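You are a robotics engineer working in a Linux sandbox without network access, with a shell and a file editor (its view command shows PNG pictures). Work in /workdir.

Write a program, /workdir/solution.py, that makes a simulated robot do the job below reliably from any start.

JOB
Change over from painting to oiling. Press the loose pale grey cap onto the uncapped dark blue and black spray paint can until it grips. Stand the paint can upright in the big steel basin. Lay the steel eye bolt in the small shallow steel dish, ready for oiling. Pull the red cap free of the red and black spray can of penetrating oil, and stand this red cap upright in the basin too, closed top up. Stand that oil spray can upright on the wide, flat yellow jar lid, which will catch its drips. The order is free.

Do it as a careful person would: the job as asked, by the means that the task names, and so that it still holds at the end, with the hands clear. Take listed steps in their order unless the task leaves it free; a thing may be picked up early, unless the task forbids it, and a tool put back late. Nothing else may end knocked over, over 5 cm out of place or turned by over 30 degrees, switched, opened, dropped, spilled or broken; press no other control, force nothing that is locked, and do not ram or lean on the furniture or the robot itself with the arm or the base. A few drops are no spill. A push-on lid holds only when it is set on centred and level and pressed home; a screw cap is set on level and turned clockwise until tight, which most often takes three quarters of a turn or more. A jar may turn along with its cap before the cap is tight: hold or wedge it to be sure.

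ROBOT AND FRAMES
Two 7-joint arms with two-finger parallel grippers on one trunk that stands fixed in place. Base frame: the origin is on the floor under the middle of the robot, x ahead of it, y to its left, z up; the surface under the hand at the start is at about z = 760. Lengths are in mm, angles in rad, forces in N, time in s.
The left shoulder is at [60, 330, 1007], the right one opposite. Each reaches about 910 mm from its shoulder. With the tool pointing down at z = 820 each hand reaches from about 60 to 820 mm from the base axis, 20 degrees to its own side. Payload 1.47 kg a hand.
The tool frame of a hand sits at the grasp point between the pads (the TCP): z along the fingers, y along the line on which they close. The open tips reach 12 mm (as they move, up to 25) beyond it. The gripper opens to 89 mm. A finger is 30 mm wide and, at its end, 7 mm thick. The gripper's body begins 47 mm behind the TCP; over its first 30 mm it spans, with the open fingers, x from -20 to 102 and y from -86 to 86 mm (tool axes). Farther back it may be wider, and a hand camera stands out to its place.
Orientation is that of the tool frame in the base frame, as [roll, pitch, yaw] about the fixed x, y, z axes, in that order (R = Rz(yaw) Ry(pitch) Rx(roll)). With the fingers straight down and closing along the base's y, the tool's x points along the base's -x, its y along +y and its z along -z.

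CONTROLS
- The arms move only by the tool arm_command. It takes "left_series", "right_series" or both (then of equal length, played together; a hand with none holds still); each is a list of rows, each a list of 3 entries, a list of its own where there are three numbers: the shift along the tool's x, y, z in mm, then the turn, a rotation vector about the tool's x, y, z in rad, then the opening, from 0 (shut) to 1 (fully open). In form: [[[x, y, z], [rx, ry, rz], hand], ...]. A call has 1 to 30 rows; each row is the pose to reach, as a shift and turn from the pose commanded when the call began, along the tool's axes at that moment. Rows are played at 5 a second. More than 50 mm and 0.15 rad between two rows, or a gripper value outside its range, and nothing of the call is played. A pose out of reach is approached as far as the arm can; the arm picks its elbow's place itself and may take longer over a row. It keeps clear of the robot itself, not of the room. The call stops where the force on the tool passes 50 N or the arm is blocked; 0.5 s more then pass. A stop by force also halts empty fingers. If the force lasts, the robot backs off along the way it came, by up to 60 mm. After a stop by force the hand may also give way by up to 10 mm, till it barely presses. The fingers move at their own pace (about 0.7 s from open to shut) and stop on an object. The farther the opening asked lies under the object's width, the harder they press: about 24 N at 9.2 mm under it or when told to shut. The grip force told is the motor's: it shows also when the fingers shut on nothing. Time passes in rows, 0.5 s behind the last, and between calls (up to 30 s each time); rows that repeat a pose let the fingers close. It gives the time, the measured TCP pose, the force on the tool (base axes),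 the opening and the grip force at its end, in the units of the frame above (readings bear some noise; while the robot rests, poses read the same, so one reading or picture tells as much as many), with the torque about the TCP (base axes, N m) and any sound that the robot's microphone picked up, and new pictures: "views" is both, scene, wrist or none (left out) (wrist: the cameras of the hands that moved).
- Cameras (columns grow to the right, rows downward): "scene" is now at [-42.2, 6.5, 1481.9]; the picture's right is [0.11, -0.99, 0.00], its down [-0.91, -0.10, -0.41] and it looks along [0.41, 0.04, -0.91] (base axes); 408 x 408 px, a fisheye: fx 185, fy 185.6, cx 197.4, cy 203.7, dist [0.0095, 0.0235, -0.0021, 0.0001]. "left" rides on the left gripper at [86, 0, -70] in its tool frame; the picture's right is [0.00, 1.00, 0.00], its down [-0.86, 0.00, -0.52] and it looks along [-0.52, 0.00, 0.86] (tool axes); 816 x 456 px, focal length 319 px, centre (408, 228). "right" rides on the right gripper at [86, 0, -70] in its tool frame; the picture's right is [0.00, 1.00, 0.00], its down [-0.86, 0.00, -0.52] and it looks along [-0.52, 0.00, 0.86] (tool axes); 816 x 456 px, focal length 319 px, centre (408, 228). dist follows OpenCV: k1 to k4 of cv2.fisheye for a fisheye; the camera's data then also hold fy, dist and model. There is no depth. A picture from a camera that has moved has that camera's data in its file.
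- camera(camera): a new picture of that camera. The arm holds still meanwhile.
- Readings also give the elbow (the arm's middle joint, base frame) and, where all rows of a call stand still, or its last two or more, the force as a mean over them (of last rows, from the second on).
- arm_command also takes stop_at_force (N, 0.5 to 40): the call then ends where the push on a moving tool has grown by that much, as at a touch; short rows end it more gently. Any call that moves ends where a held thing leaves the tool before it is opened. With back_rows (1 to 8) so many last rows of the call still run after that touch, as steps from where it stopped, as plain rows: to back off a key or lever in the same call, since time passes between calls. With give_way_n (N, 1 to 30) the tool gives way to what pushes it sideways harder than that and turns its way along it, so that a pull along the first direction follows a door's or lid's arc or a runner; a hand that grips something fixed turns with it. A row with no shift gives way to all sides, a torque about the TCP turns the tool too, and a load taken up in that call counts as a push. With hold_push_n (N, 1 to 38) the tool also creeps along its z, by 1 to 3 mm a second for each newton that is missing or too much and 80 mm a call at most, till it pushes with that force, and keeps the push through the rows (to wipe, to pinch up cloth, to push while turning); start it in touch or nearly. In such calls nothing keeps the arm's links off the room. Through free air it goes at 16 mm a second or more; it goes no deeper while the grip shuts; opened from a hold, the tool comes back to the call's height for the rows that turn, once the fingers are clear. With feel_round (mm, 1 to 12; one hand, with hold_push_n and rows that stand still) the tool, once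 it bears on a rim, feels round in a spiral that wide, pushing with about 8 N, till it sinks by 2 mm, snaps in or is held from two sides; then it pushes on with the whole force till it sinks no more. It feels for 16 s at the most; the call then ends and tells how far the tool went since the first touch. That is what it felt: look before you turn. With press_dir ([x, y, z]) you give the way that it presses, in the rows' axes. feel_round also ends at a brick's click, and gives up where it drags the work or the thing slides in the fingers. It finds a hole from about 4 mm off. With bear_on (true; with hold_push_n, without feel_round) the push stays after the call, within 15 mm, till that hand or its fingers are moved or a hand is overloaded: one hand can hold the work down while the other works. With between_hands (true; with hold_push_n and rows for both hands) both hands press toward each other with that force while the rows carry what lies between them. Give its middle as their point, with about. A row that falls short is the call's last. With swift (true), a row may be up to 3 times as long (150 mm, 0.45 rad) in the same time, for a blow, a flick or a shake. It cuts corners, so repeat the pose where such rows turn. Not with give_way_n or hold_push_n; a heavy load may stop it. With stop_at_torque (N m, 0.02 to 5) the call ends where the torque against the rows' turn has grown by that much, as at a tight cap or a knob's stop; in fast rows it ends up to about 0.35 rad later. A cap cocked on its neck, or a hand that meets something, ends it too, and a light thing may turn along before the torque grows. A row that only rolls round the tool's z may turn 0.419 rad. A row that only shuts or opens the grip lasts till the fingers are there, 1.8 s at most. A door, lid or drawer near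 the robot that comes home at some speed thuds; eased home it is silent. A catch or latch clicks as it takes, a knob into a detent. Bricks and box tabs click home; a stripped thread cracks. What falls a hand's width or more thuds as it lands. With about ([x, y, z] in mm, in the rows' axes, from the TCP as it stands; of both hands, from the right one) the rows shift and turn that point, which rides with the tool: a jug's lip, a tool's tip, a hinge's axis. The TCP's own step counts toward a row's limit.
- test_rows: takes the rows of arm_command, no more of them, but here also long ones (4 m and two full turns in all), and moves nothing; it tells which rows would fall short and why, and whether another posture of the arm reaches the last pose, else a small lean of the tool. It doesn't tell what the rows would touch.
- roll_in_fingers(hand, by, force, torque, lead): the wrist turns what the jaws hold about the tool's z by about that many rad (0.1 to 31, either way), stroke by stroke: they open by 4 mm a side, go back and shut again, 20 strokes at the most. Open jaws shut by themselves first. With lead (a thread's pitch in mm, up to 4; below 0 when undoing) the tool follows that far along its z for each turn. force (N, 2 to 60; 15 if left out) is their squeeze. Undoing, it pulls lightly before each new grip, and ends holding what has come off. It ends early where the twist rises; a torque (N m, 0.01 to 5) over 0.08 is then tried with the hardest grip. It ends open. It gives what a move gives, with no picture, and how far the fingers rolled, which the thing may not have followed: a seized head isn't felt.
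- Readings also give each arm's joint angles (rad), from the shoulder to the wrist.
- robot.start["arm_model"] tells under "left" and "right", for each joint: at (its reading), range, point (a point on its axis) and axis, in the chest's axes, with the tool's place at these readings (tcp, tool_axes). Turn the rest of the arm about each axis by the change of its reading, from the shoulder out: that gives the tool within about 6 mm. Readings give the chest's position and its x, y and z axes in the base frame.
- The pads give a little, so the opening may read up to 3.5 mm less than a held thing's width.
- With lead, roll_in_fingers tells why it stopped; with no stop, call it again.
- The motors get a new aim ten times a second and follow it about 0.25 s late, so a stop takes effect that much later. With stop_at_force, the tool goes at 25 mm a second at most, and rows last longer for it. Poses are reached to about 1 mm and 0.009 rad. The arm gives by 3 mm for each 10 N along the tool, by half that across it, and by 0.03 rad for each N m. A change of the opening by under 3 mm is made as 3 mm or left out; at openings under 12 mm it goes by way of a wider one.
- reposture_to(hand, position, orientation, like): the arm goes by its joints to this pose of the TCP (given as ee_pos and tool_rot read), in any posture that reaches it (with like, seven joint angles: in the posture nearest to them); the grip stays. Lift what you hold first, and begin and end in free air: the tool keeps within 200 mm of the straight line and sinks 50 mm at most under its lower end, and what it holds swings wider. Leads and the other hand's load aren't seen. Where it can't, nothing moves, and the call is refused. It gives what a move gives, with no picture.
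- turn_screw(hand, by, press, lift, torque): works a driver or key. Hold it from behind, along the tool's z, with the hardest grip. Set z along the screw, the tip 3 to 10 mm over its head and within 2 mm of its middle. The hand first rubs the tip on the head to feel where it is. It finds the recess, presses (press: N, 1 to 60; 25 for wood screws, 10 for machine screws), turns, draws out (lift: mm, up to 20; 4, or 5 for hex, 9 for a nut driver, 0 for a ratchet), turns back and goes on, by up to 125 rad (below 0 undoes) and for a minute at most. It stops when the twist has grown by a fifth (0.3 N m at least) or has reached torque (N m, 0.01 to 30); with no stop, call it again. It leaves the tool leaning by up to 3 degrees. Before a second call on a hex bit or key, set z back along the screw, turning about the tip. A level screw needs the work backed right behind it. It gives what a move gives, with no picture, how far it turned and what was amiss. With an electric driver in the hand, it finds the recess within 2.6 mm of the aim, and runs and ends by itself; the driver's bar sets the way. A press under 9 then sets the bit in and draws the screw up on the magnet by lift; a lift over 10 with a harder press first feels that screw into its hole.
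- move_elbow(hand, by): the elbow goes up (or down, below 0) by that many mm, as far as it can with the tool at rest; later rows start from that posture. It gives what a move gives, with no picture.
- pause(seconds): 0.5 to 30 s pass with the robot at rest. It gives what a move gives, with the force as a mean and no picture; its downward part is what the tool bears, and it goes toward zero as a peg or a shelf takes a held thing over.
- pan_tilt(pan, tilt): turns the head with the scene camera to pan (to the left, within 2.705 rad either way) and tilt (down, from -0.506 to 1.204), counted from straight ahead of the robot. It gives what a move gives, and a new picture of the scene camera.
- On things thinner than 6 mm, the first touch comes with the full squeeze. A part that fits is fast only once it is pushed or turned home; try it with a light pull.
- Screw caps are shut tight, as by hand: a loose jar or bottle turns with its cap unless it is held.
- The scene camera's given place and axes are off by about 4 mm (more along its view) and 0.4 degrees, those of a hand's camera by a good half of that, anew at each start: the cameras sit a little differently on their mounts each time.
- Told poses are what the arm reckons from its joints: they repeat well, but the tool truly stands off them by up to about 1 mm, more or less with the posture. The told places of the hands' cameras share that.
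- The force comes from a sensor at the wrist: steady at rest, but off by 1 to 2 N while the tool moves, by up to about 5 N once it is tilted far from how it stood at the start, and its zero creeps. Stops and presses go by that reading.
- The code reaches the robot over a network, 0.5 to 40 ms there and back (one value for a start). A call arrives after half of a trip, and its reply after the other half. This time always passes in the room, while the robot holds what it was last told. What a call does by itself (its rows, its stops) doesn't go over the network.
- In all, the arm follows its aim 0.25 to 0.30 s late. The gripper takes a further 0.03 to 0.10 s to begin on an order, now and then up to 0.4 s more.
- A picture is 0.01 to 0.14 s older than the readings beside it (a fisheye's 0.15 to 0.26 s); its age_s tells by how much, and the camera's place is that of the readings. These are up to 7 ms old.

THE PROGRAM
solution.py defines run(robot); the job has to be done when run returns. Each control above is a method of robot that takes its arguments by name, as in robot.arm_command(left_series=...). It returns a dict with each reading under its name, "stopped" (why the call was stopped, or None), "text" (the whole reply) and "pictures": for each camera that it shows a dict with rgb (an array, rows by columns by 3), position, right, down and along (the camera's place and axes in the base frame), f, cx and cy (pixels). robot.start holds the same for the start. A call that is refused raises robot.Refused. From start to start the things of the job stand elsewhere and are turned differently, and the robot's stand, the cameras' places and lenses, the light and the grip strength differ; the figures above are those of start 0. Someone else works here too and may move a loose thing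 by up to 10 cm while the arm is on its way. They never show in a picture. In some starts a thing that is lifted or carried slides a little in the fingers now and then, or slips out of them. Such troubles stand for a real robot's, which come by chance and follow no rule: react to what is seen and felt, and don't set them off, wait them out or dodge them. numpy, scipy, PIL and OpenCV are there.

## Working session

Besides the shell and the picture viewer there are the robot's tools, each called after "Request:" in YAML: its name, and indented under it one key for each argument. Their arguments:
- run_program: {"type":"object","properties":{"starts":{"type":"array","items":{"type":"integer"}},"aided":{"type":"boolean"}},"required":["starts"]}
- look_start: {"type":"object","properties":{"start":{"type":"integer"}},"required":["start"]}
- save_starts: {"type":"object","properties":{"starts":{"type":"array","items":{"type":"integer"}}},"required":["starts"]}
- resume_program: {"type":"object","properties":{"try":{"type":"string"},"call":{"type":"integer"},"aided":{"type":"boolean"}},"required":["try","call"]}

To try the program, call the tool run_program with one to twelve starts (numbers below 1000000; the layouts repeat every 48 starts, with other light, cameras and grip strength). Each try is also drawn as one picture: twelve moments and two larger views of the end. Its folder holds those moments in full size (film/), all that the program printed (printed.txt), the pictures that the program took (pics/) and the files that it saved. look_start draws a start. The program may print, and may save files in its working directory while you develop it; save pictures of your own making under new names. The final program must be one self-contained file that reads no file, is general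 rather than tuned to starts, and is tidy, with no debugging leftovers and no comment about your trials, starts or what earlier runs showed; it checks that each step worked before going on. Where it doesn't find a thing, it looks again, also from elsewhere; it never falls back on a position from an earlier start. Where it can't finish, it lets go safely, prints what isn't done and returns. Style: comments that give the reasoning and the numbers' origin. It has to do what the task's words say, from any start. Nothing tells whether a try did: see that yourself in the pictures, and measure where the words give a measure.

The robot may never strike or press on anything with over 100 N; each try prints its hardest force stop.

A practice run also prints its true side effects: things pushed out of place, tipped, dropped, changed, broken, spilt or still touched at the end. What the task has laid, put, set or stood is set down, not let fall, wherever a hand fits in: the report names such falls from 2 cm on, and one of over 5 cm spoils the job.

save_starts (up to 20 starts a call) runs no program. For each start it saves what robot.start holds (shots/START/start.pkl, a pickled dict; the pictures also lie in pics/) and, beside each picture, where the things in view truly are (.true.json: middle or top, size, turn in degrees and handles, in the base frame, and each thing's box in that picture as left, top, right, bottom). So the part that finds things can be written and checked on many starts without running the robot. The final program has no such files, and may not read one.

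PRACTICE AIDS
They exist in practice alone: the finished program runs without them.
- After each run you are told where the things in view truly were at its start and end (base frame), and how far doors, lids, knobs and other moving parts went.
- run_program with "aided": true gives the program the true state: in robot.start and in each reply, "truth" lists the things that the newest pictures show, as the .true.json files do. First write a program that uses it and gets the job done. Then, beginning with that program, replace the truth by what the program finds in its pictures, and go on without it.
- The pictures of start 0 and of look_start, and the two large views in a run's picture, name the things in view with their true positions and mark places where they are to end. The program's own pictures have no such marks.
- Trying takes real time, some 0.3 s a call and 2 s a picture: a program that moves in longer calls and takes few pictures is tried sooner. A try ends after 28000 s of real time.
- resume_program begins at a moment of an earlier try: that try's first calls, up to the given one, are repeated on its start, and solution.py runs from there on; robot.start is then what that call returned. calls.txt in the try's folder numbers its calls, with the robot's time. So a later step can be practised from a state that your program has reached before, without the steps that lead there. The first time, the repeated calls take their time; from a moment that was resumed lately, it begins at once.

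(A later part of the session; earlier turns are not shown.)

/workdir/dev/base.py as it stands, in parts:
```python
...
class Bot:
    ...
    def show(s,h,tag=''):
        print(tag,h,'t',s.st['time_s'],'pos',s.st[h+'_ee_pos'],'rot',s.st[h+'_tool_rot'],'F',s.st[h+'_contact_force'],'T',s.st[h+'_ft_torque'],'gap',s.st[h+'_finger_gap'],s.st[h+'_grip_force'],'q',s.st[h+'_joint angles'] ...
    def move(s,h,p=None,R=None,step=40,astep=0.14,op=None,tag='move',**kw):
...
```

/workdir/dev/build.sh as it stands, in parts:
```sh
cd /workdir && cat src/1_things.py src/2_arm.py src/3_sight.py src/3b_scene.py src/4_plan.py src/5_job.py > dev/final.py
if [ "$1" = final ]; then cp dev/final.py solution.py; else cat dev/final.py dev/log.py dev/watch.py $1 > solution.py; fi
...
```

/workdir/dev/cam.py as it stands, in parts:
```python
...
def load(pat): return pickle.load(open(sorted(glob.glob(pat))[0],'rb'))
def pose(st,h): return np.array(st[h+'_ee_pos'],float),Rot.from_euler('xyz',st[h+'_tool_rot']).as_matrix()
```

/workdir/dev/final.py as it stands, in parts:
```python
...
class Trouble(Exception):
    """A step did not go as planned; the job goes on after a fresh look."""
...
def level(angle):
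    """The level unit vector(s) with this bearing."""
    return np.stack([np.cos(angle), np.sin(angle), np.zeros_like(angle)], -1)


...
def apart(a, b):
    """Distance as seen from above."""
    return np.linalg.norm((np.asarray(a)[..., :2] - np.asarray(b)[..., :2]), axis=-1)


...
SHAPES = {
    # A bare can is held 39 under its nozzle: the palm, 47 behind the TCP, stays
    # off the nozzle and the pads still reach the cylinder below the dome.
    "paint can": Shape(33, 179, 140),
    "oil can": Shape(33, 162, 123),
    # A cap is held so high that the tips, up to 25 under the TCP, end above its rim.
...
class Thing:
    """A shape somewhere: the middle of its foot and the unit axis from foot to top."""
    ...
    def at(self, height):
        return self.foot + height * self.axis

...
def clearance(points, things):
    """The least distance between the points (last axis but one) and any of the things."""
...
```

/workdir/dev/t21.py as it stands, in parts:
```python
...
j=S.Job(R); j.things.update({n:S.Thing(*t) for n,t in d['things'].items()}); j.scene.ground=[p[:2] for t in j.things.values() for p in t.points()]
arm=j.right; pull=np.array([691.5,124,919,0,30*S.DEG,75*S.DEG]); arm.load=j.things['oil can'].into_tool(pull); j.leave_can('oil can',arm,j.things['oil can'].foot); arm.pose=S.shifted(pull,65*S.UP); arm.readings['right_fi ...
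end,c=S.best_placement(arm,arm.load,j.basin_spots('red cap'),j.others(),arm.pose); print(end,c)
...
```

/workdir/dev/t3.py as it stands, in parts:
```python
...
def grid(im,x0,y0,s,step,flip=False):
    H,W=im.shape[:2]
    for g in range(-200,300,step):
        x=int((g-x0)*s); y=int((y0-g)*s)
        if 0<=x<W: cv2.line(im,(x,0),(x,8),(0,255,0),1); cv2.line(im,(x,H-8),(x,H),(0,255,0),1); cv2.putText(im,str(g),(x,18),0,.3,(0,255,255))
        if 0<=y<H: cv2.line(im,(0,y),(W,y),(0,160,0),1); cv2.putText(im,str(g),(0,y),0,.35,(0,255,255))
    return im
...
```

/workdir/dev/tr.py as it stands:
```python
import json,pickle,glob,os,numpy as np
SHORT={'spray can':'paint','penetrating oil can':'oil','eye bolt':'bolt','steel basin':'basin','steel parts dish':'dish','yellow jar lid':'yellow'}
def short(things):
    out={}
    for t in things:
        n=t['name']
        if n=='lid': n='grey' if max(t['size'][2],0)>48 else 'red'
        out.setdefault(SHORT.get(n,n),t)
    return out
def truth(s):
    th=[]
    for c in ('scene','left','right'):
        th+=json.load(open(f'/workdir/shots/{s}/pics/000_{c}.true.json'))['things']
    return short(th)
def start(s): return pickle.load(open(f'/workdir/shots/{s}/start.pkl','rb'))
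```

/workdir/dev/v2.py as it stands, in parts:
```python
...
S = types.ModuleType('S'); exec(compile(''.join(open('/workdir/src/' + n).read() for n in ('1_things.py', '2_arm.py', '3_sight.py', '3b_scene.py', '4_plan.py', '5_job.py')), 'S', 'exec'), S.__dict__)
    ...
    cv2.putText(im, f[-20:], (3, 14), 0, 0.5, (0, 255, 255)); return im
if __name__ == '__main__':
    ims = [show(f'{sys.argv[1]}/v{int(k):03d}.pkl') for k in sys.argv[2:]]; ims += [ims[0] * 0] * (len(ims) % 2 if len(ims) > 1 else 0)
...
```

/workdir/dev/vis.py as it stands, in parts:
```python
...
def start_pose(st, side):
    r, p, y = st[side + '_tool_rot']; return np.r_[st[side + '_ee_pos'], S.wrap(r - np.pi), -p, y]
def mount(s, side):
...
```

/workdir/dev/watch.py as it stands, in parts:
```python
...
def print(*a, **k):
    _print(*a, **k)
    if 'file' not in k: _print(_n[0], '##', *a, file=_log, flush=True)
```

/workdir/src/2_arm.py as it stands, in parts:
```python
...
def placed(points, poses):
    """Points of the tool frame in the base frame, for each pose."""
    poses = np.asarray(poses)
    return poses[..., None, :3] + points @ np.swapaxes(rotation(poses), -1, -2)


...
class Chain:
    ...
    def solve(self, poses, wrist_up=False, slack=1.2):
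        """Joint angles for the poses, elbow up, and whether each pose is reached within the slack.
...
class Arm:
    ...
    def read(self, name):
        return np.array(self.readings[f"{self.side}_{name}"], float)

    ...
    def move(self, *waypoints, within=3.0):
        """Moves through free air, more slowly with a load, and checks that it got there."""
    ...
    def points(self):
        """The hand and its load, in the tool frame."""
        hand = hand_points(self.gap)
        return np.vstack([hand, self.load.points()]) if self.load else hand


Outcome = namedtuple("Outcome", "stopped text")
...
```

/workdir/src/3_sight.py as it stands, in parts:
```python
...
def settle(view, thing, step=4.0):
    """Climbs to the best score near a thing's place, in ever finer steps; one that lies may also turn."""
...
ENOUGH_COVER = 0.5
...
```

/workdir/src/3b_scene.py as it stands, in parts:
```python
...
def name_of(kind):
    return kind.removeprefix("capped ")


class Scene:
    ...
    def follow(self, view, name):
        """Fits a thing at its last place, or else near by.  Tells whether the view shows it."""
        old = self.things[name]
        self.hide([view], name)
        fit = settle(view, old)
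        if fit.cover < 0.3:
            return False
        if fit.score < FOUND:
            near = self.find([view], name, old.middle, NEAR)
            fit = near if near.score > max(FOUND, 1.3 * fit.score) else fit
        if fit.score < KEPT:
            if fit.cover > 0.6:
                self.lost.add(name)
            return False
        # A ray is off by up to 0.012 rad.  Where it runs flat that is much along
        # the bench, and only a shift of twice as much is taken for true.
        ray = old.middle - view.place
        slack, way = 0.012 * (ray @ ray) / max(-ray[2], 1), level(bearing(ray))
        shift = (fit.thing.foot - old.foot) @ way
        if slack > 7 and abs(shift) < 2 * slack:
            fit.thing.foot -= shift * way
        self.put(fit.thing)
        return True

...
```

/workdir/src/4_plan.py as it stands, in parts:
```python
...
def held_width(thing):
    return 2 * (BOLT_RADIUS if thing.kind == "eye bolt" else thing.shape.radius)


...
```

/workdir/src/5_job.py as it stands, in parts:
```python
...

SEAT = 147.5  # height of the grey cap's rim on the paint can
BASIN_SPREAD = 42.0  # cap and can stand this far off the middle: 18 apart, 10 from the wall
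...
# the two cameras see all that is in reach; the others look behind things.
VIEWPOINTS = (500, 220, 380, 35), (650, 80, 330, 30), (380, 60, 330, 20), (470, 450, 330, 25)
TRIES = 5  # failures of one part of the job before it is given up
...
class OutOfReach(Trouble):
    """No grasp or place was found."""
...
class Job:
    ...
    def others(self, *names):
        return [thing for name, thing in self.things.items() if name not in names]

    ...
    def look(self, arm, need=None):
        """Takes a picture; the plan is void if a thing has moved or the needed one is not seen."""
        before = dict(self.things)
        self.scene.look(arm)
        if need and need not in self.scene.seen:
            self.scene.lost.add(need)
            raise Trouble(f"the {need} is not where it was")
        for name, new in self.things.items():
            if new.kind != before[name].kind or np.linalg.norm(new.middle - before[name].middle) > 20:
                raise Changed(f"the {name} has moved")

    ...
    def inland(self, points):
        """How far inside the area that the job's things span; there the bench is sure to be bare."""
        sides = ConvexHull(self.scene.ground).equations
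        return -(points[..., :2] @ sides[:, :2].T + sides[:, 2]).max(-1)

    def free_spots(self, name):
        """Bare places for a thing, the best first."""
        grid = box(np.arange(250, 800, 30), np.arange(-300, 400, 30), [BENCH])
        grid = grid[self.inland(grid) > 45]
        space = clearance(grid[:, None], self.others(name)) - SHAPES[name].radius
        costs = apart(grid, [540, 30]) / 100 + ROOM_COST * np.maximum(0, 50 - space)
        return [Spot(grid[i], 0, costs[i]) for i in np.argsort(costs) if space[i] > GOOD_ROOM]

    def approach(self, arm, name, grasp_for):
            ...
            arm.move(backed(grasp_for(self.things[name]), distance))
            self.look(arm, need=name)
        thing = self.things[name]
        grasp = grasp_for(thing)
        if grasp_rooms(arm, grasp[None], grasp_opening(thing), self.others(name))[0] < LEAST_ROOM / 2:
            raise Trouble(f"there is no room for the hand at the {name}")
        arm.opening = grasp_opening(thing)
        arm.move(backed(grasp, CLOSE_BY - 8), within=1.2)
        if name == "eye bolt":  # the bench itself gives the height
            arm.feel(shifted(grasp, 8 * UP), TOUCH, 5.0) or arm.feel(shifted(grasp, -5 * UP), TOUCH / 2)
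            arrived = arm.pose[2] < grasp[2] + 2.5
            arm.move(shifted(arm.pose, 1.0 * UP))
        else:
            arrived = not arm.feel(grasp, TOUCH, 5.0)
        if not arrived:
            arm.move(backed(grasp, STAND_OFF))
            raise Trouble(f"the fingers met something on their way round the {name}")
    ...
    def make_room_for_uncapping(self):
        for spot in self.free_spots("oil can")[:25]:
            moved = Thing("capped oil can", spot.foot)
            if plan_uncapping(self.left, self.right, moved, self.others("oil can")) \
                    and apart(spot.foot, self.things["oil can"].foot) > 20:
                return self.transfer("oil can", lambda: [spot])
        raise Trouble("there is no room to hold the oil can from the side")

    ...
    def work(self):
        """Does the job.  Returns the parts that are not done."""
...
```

View /workdir/dev/m1.png

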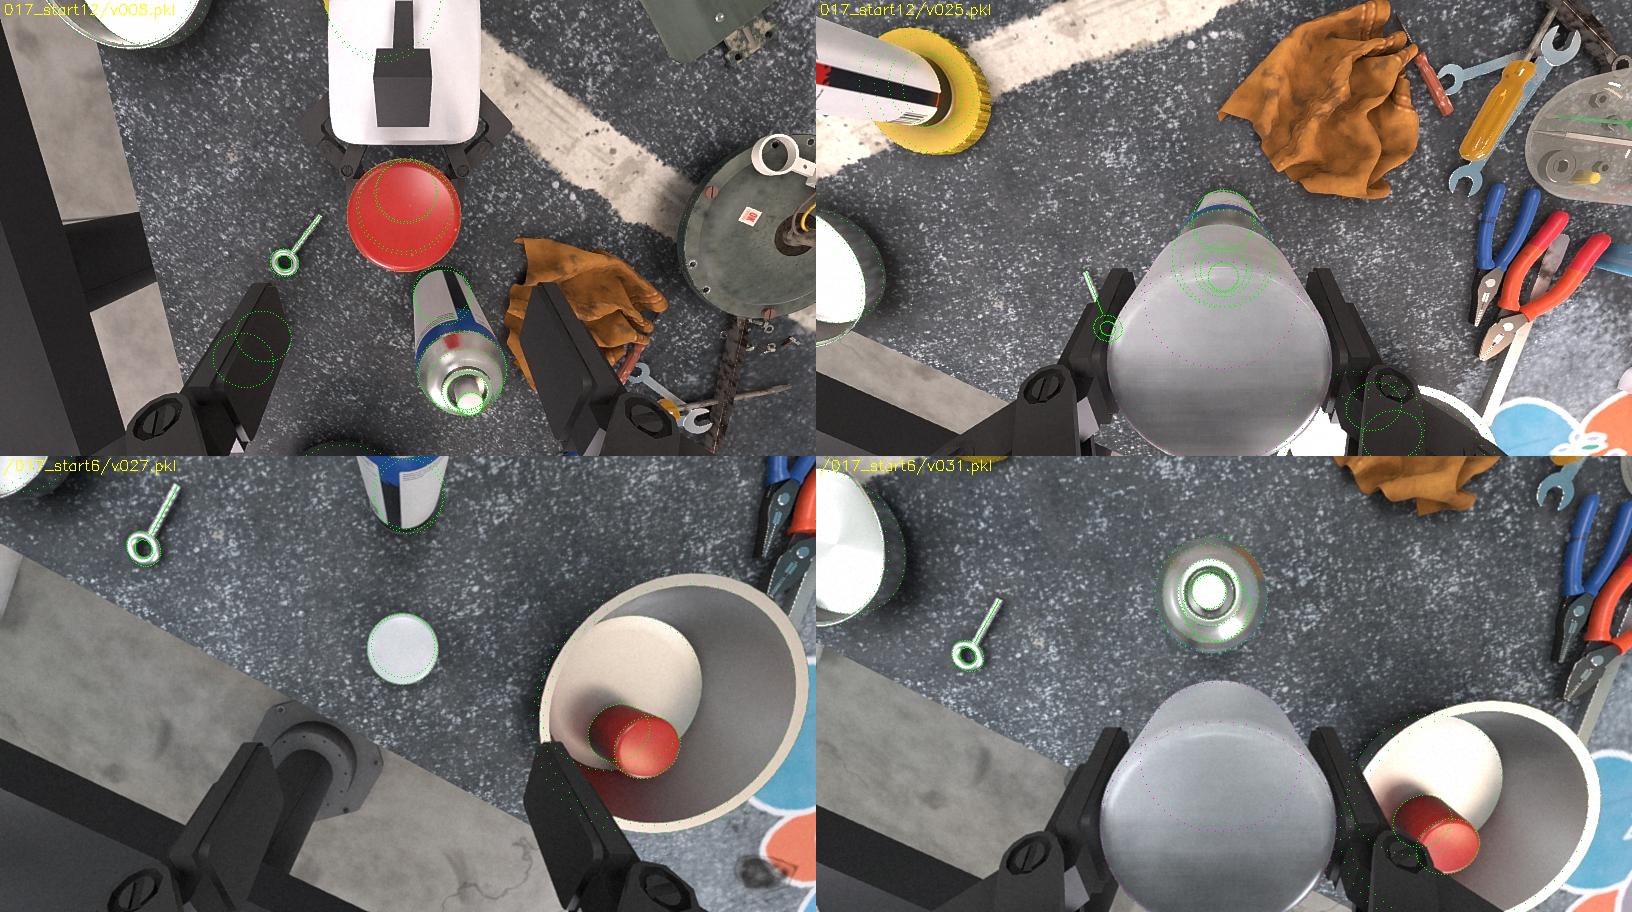

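```bash
cd /workdir && python - <<'E'
import re
def sub(path, old, new, count=1):
    s=open(path).read(); assert s.count(old)>=1, (path, old); open(path,'w').write(s.replace(old,new,count))
p='src/3b_scene.py'
sub(p,'''        fit = settle(view, old)
        if fit.cover < 0.3:
            return False
''','''        fit, moved = settle(view, old, 1.0), settle(view, old, 4.0)
        if moved.score > 1.1 * fit.score:
            fit = moved
        if fit.cover < 0.3:
            return False
''')
sub(p,'''        # A ray is off by up to 0.012 rad.''','''        if fit.cover < ENOUGH_COVER and fit.thing.kind == old.kind and apart(fit.thing.middle, old.middle) < 12:
            fit = fit._replace(thing=old)  # a short arc confirms a place, but does not better it
        # A ray is off by up to 0.012 rad.''')
p='src/5_job.py'
sub(p,"(650, 80, 330, 30), (380, 60, 330, 20),","(380, 60, 330, 20), (650, 80, 330, 30),")
sub(p,'''        for spot in self.free_spots("oil can")[:25]:''','''        for spot in self.free_spots("oil can"):''')
sub(p,'raise Trouble("there is no room to hold','raise OutOfReach("there is no room to hold')
sub(p,'''        space = clearance(grid[:, None], self.others(name)) - SHAPES[name].radius
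''','''        space = np.min([apart(grid, thing.middle) - thing.shape.radius for thing in self.others(name)], 0)
        space -= SHAPES[name].radius
''')
E
sed -n 1,200p src/3b_scene.py | grep -n "fit.thing.foot -=" 
```

```text
84:            fit.thing.foot -= shift * way
```

```bash
cd /workdir && python - <<'E'
def sub(path, old, new, count=1):
    s=open(path).read(); assert s.count(old)>=1, (path, old); open(path,'w').write(s.replace(old,new,count))
p='src/5_job.py'
sub(p,'''        grid = grid[self.inland(grid) > 45]
        space = np.min([apart(grid, thing.middle) - thing.shape.radius for thing in self.others(name)], 0)
        space -= SHAPES[name].radius
''','''        outside = np.all([apart(grid, thing.middle) > thing.shape.radius for thing in self.others(name)], 0)
        grid = grid[outside & (self.inland(grid) > 45)]
        space = clearance(grid[:, None], self.others(name)) - SHAPES[name].radius
''')
E
cat > dev/mock.py <<'E'
"""Kinematic stand-in: plans the whole job on true places, with random shoves."""
import sys, io, contextlib
from v2 import *
from tr import start, truth
NM={'paint':'paint can','oil':'capped oil can','grey':'grey cap','basin':'basin','dish':'dish','yellow':'yellow lid','bolt':'eye bolt'}
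def layout(s):
    T=truth(s); out={}
    for k,kind in NM.items():
        t=T[k]; c=np.array(t.get('centre') or t.get('middle') or t.get('top'),float)
        if k=='bolt': ax=S.level(t['yaw']*S.DEG); c[2]=764; out[S.name_of(kind)]=S.Thing(kind,c-26.5*ax,ax)
        else: out[S.name_of(kind)]=S.Thing(kind,[c[0],c[1],760])
    return out
def run(s, seed=None, shoves=1, verbose=False, prep=None):
    rng=np.random.default_rng([s,seed or 0]); notes=[]
    class R:
        start=globals()['start'](s)
        class Refused(Exception): pass
    j=S.Job(R); j.things.update(layout(s))
    if prep: prep(j,rng)
    def upd(a):
        r=a.readings; r[a.side+'_ee_pos']=a.pose[:3].copy(); r[a.side+'_tool_rot']=[np.pi+a.pose[3],-a.pose[4],a.pose[5]]
        w=0
        if a.load: w=S.held_width(a.load)-1
        else:
            for t in j.things.values():
                if not t.shape.floor and min(np.linalg.norm(t.at(h)-a.pose[:3]) for h in np.linspace(0,t.shape.length,20))<30: w=S.held_width(t)-1
        r[a.side+'_finger_gap']=max(a.opening,w); r[a.side+'_contact_force']=[0,0,-3.0 if a.load and 'can' in a.load.kind else 0]
    for a in j.arms:
        a.wu=False
        def play(poses,a=a,**o):
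            fn=[sys._getframe(k).f_code.co_name for k in (1,2,3)]
            ok=a.chain.solve(poses,a.wu,slack=20)[1]
            if not ok.all(): notes.append(f'unreach:{a.side[0]}:{"<".join(fn)}')
            a.pose=poses[-1].copy(); a.parked=False; upd(a)
            if fn[0]=='move':
                pts=S.placed(a.points(),poses); near=[t for t in j.things.values() if (t.shape.floor or S.apart(t.middle,poses).min()>45) and not (t.kind=='yellow lid' and a.load)]
                c=S.clearance(pts,near).min()
                if c<2: notes.append(f'touch:{a.side[0]}:{"<".join(fn)}:{min(near,key=lambda t:S.clearance(pts,[t]).min()).kind}')
            return S.Outcome(None,'heard: snap')
        def reposture(pose,wrist_up=False,a=a): a.pose=pose.copy(); a.wu=wrist_up; a.parked=False; upd(a)
        a.play=play; a.reposture=reposture; a.call=lambda *x,**k:{}
    looks=[0]; when=sorted(rng.integers(3,38,shoves)) if seed is not None else []
    def look(arm):
        looks[0]+=1; j.scene.seen=set(j.things); j.scene.lost.clear()
        while when and looks[0]>=when[0]:
            when.pop(0)
            if j.left.opening<89 and j.left.wu: continue
            names=[n for n,t in j.things.items() if t.foot[2]<765 and not any(o is not t and o.foot[2]>764.5 and S.apart(o.middle,t.foot)<t.shape.radius for o in j.things.values())
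                   and not (t.foot[2]>764.5) and min(S.apart(t.middle,a.pose) for a in j.arms)>60]
            if not names: continue
            n=names[rng.integers(len(names))]; t=j.things[n]
            for _ in range(50):
                m=S.Thing(t.kind,t.foot+rng.uniform(40,100)*S.level(rng.uniform(0,6.3)),t.axis)
                if all(S.apart(m.middle,o.middle)>max(m.shape.radius,42*(n=='eye bolt'))+max(o.shape.radius,42*(o.kind=='eye bolt'))+8 for o in j.others(n)) and j.inland(m.middle)>(20-m.shape.radius*0.5 if m.shape.floor else -40):
                    j.things[n]=m; print('  SHOVE',n,t.foot,m.foot); break
    j.scene.look=look; j.scene.search=lambda v:None
    def lower(arm,end): arm.move(np.r_[end[:2],arm.pose[2],end[3:]]); arm.pose=end.copy(); upd(arm); return True
    j.lower=lower
    out=io.StringIO()
    with contextlib.redirect_stdout(out): undone=j.work()
    txt=out.getvalue()
    if verbose: print(txt)
    return undone, txt, sorted(set(notes)), j
def one(a):
    try: u,t,n,j=run(*a)
    except Exception as e:
        import traceback; return a,['CRASH '+traceback.format_exc()[-600:]],'',[]
    return a,u,t,n
if __name__=='__main__':
    from multiprocessing import Pool
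    from collections import Counter
    seeds=[None] if sys.argv[1]=='0' else range(int(sys.argv[2]),int(sys.argv[3]))
    C=Counter(); N=Counter(); bad=0; rounds=Counter(); ex={}
    with Pool(2) as P:
        for a,u,t,n in P.imap(one,[(s,k,int(sys.argv[1])) for k in seeds for s in range(48)]):
            for l in set(t.splitlines()):
                if l.startswith('  ') and 'SHOVE' not in l and 'has moved' not in l: C[l]+=1; ex[l]=a
            for x in n: N[x]+=1; ex[x]=a
            rounds[t.count('Next')]+=1
            if u: bad+=1; print(a,u)
    print('bad',bad,sorted(rounds.items()))
    for k,v in (C+N).most_common(): print(v,k,ex[k])
E
cd dev && time OMP_NUM_THREADS=1 python mock.py 0
```

```text
(15, None, 0) ['CRASH Traceback (most recent call last):\n  File "/workdir/dev/mock.py", line 65, in one\n    try: u,t,n,j=run(*a)\n                 ~~~^^^^\n  File "/workdir/dev/mock.py", line 18, in run\n    j=S.Job(R); j.things.update(layout(s))\n                                ~~~~~~^^^\n  File "/workdir/dev/mock.py", line 9, in layout\n    t=T[k]; c=np.array(t.get(\'centre\') or t.get(\'middle\') or t.get(\'top\'),float)\n      ~^^^\nKeyError: \'grey\'\n']
(29, None, 0) ['CRASH Traceback (most recent call last):\n  File "/workdir/dev/mock.py", line 65, in one\n    try: u,t,n,j=run(*a)\n                 ~~~^^^^\n  File "/workdir/dev/mock.py", line 18, in run\n    j=S.Job(R); j.things.update(layout(s))\n                                ~~~~~~^^^\n  File "/workdir/dev/mock.py", line 9, in layout\n    t=T[k]; c=np.array(t.get(\'centre\') or t.get(\'middle\') or t.get(\'top\'),float)\n      ~^^^\nKeyError: \'grey\'\n']
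bad 2 [(0, 2), (5, 30), (6, 16)]
7 unreach:r:move<park<begin (31, None, 0)
real	1m19.114s
user	2m33.077s
sys	0m0.545s
```

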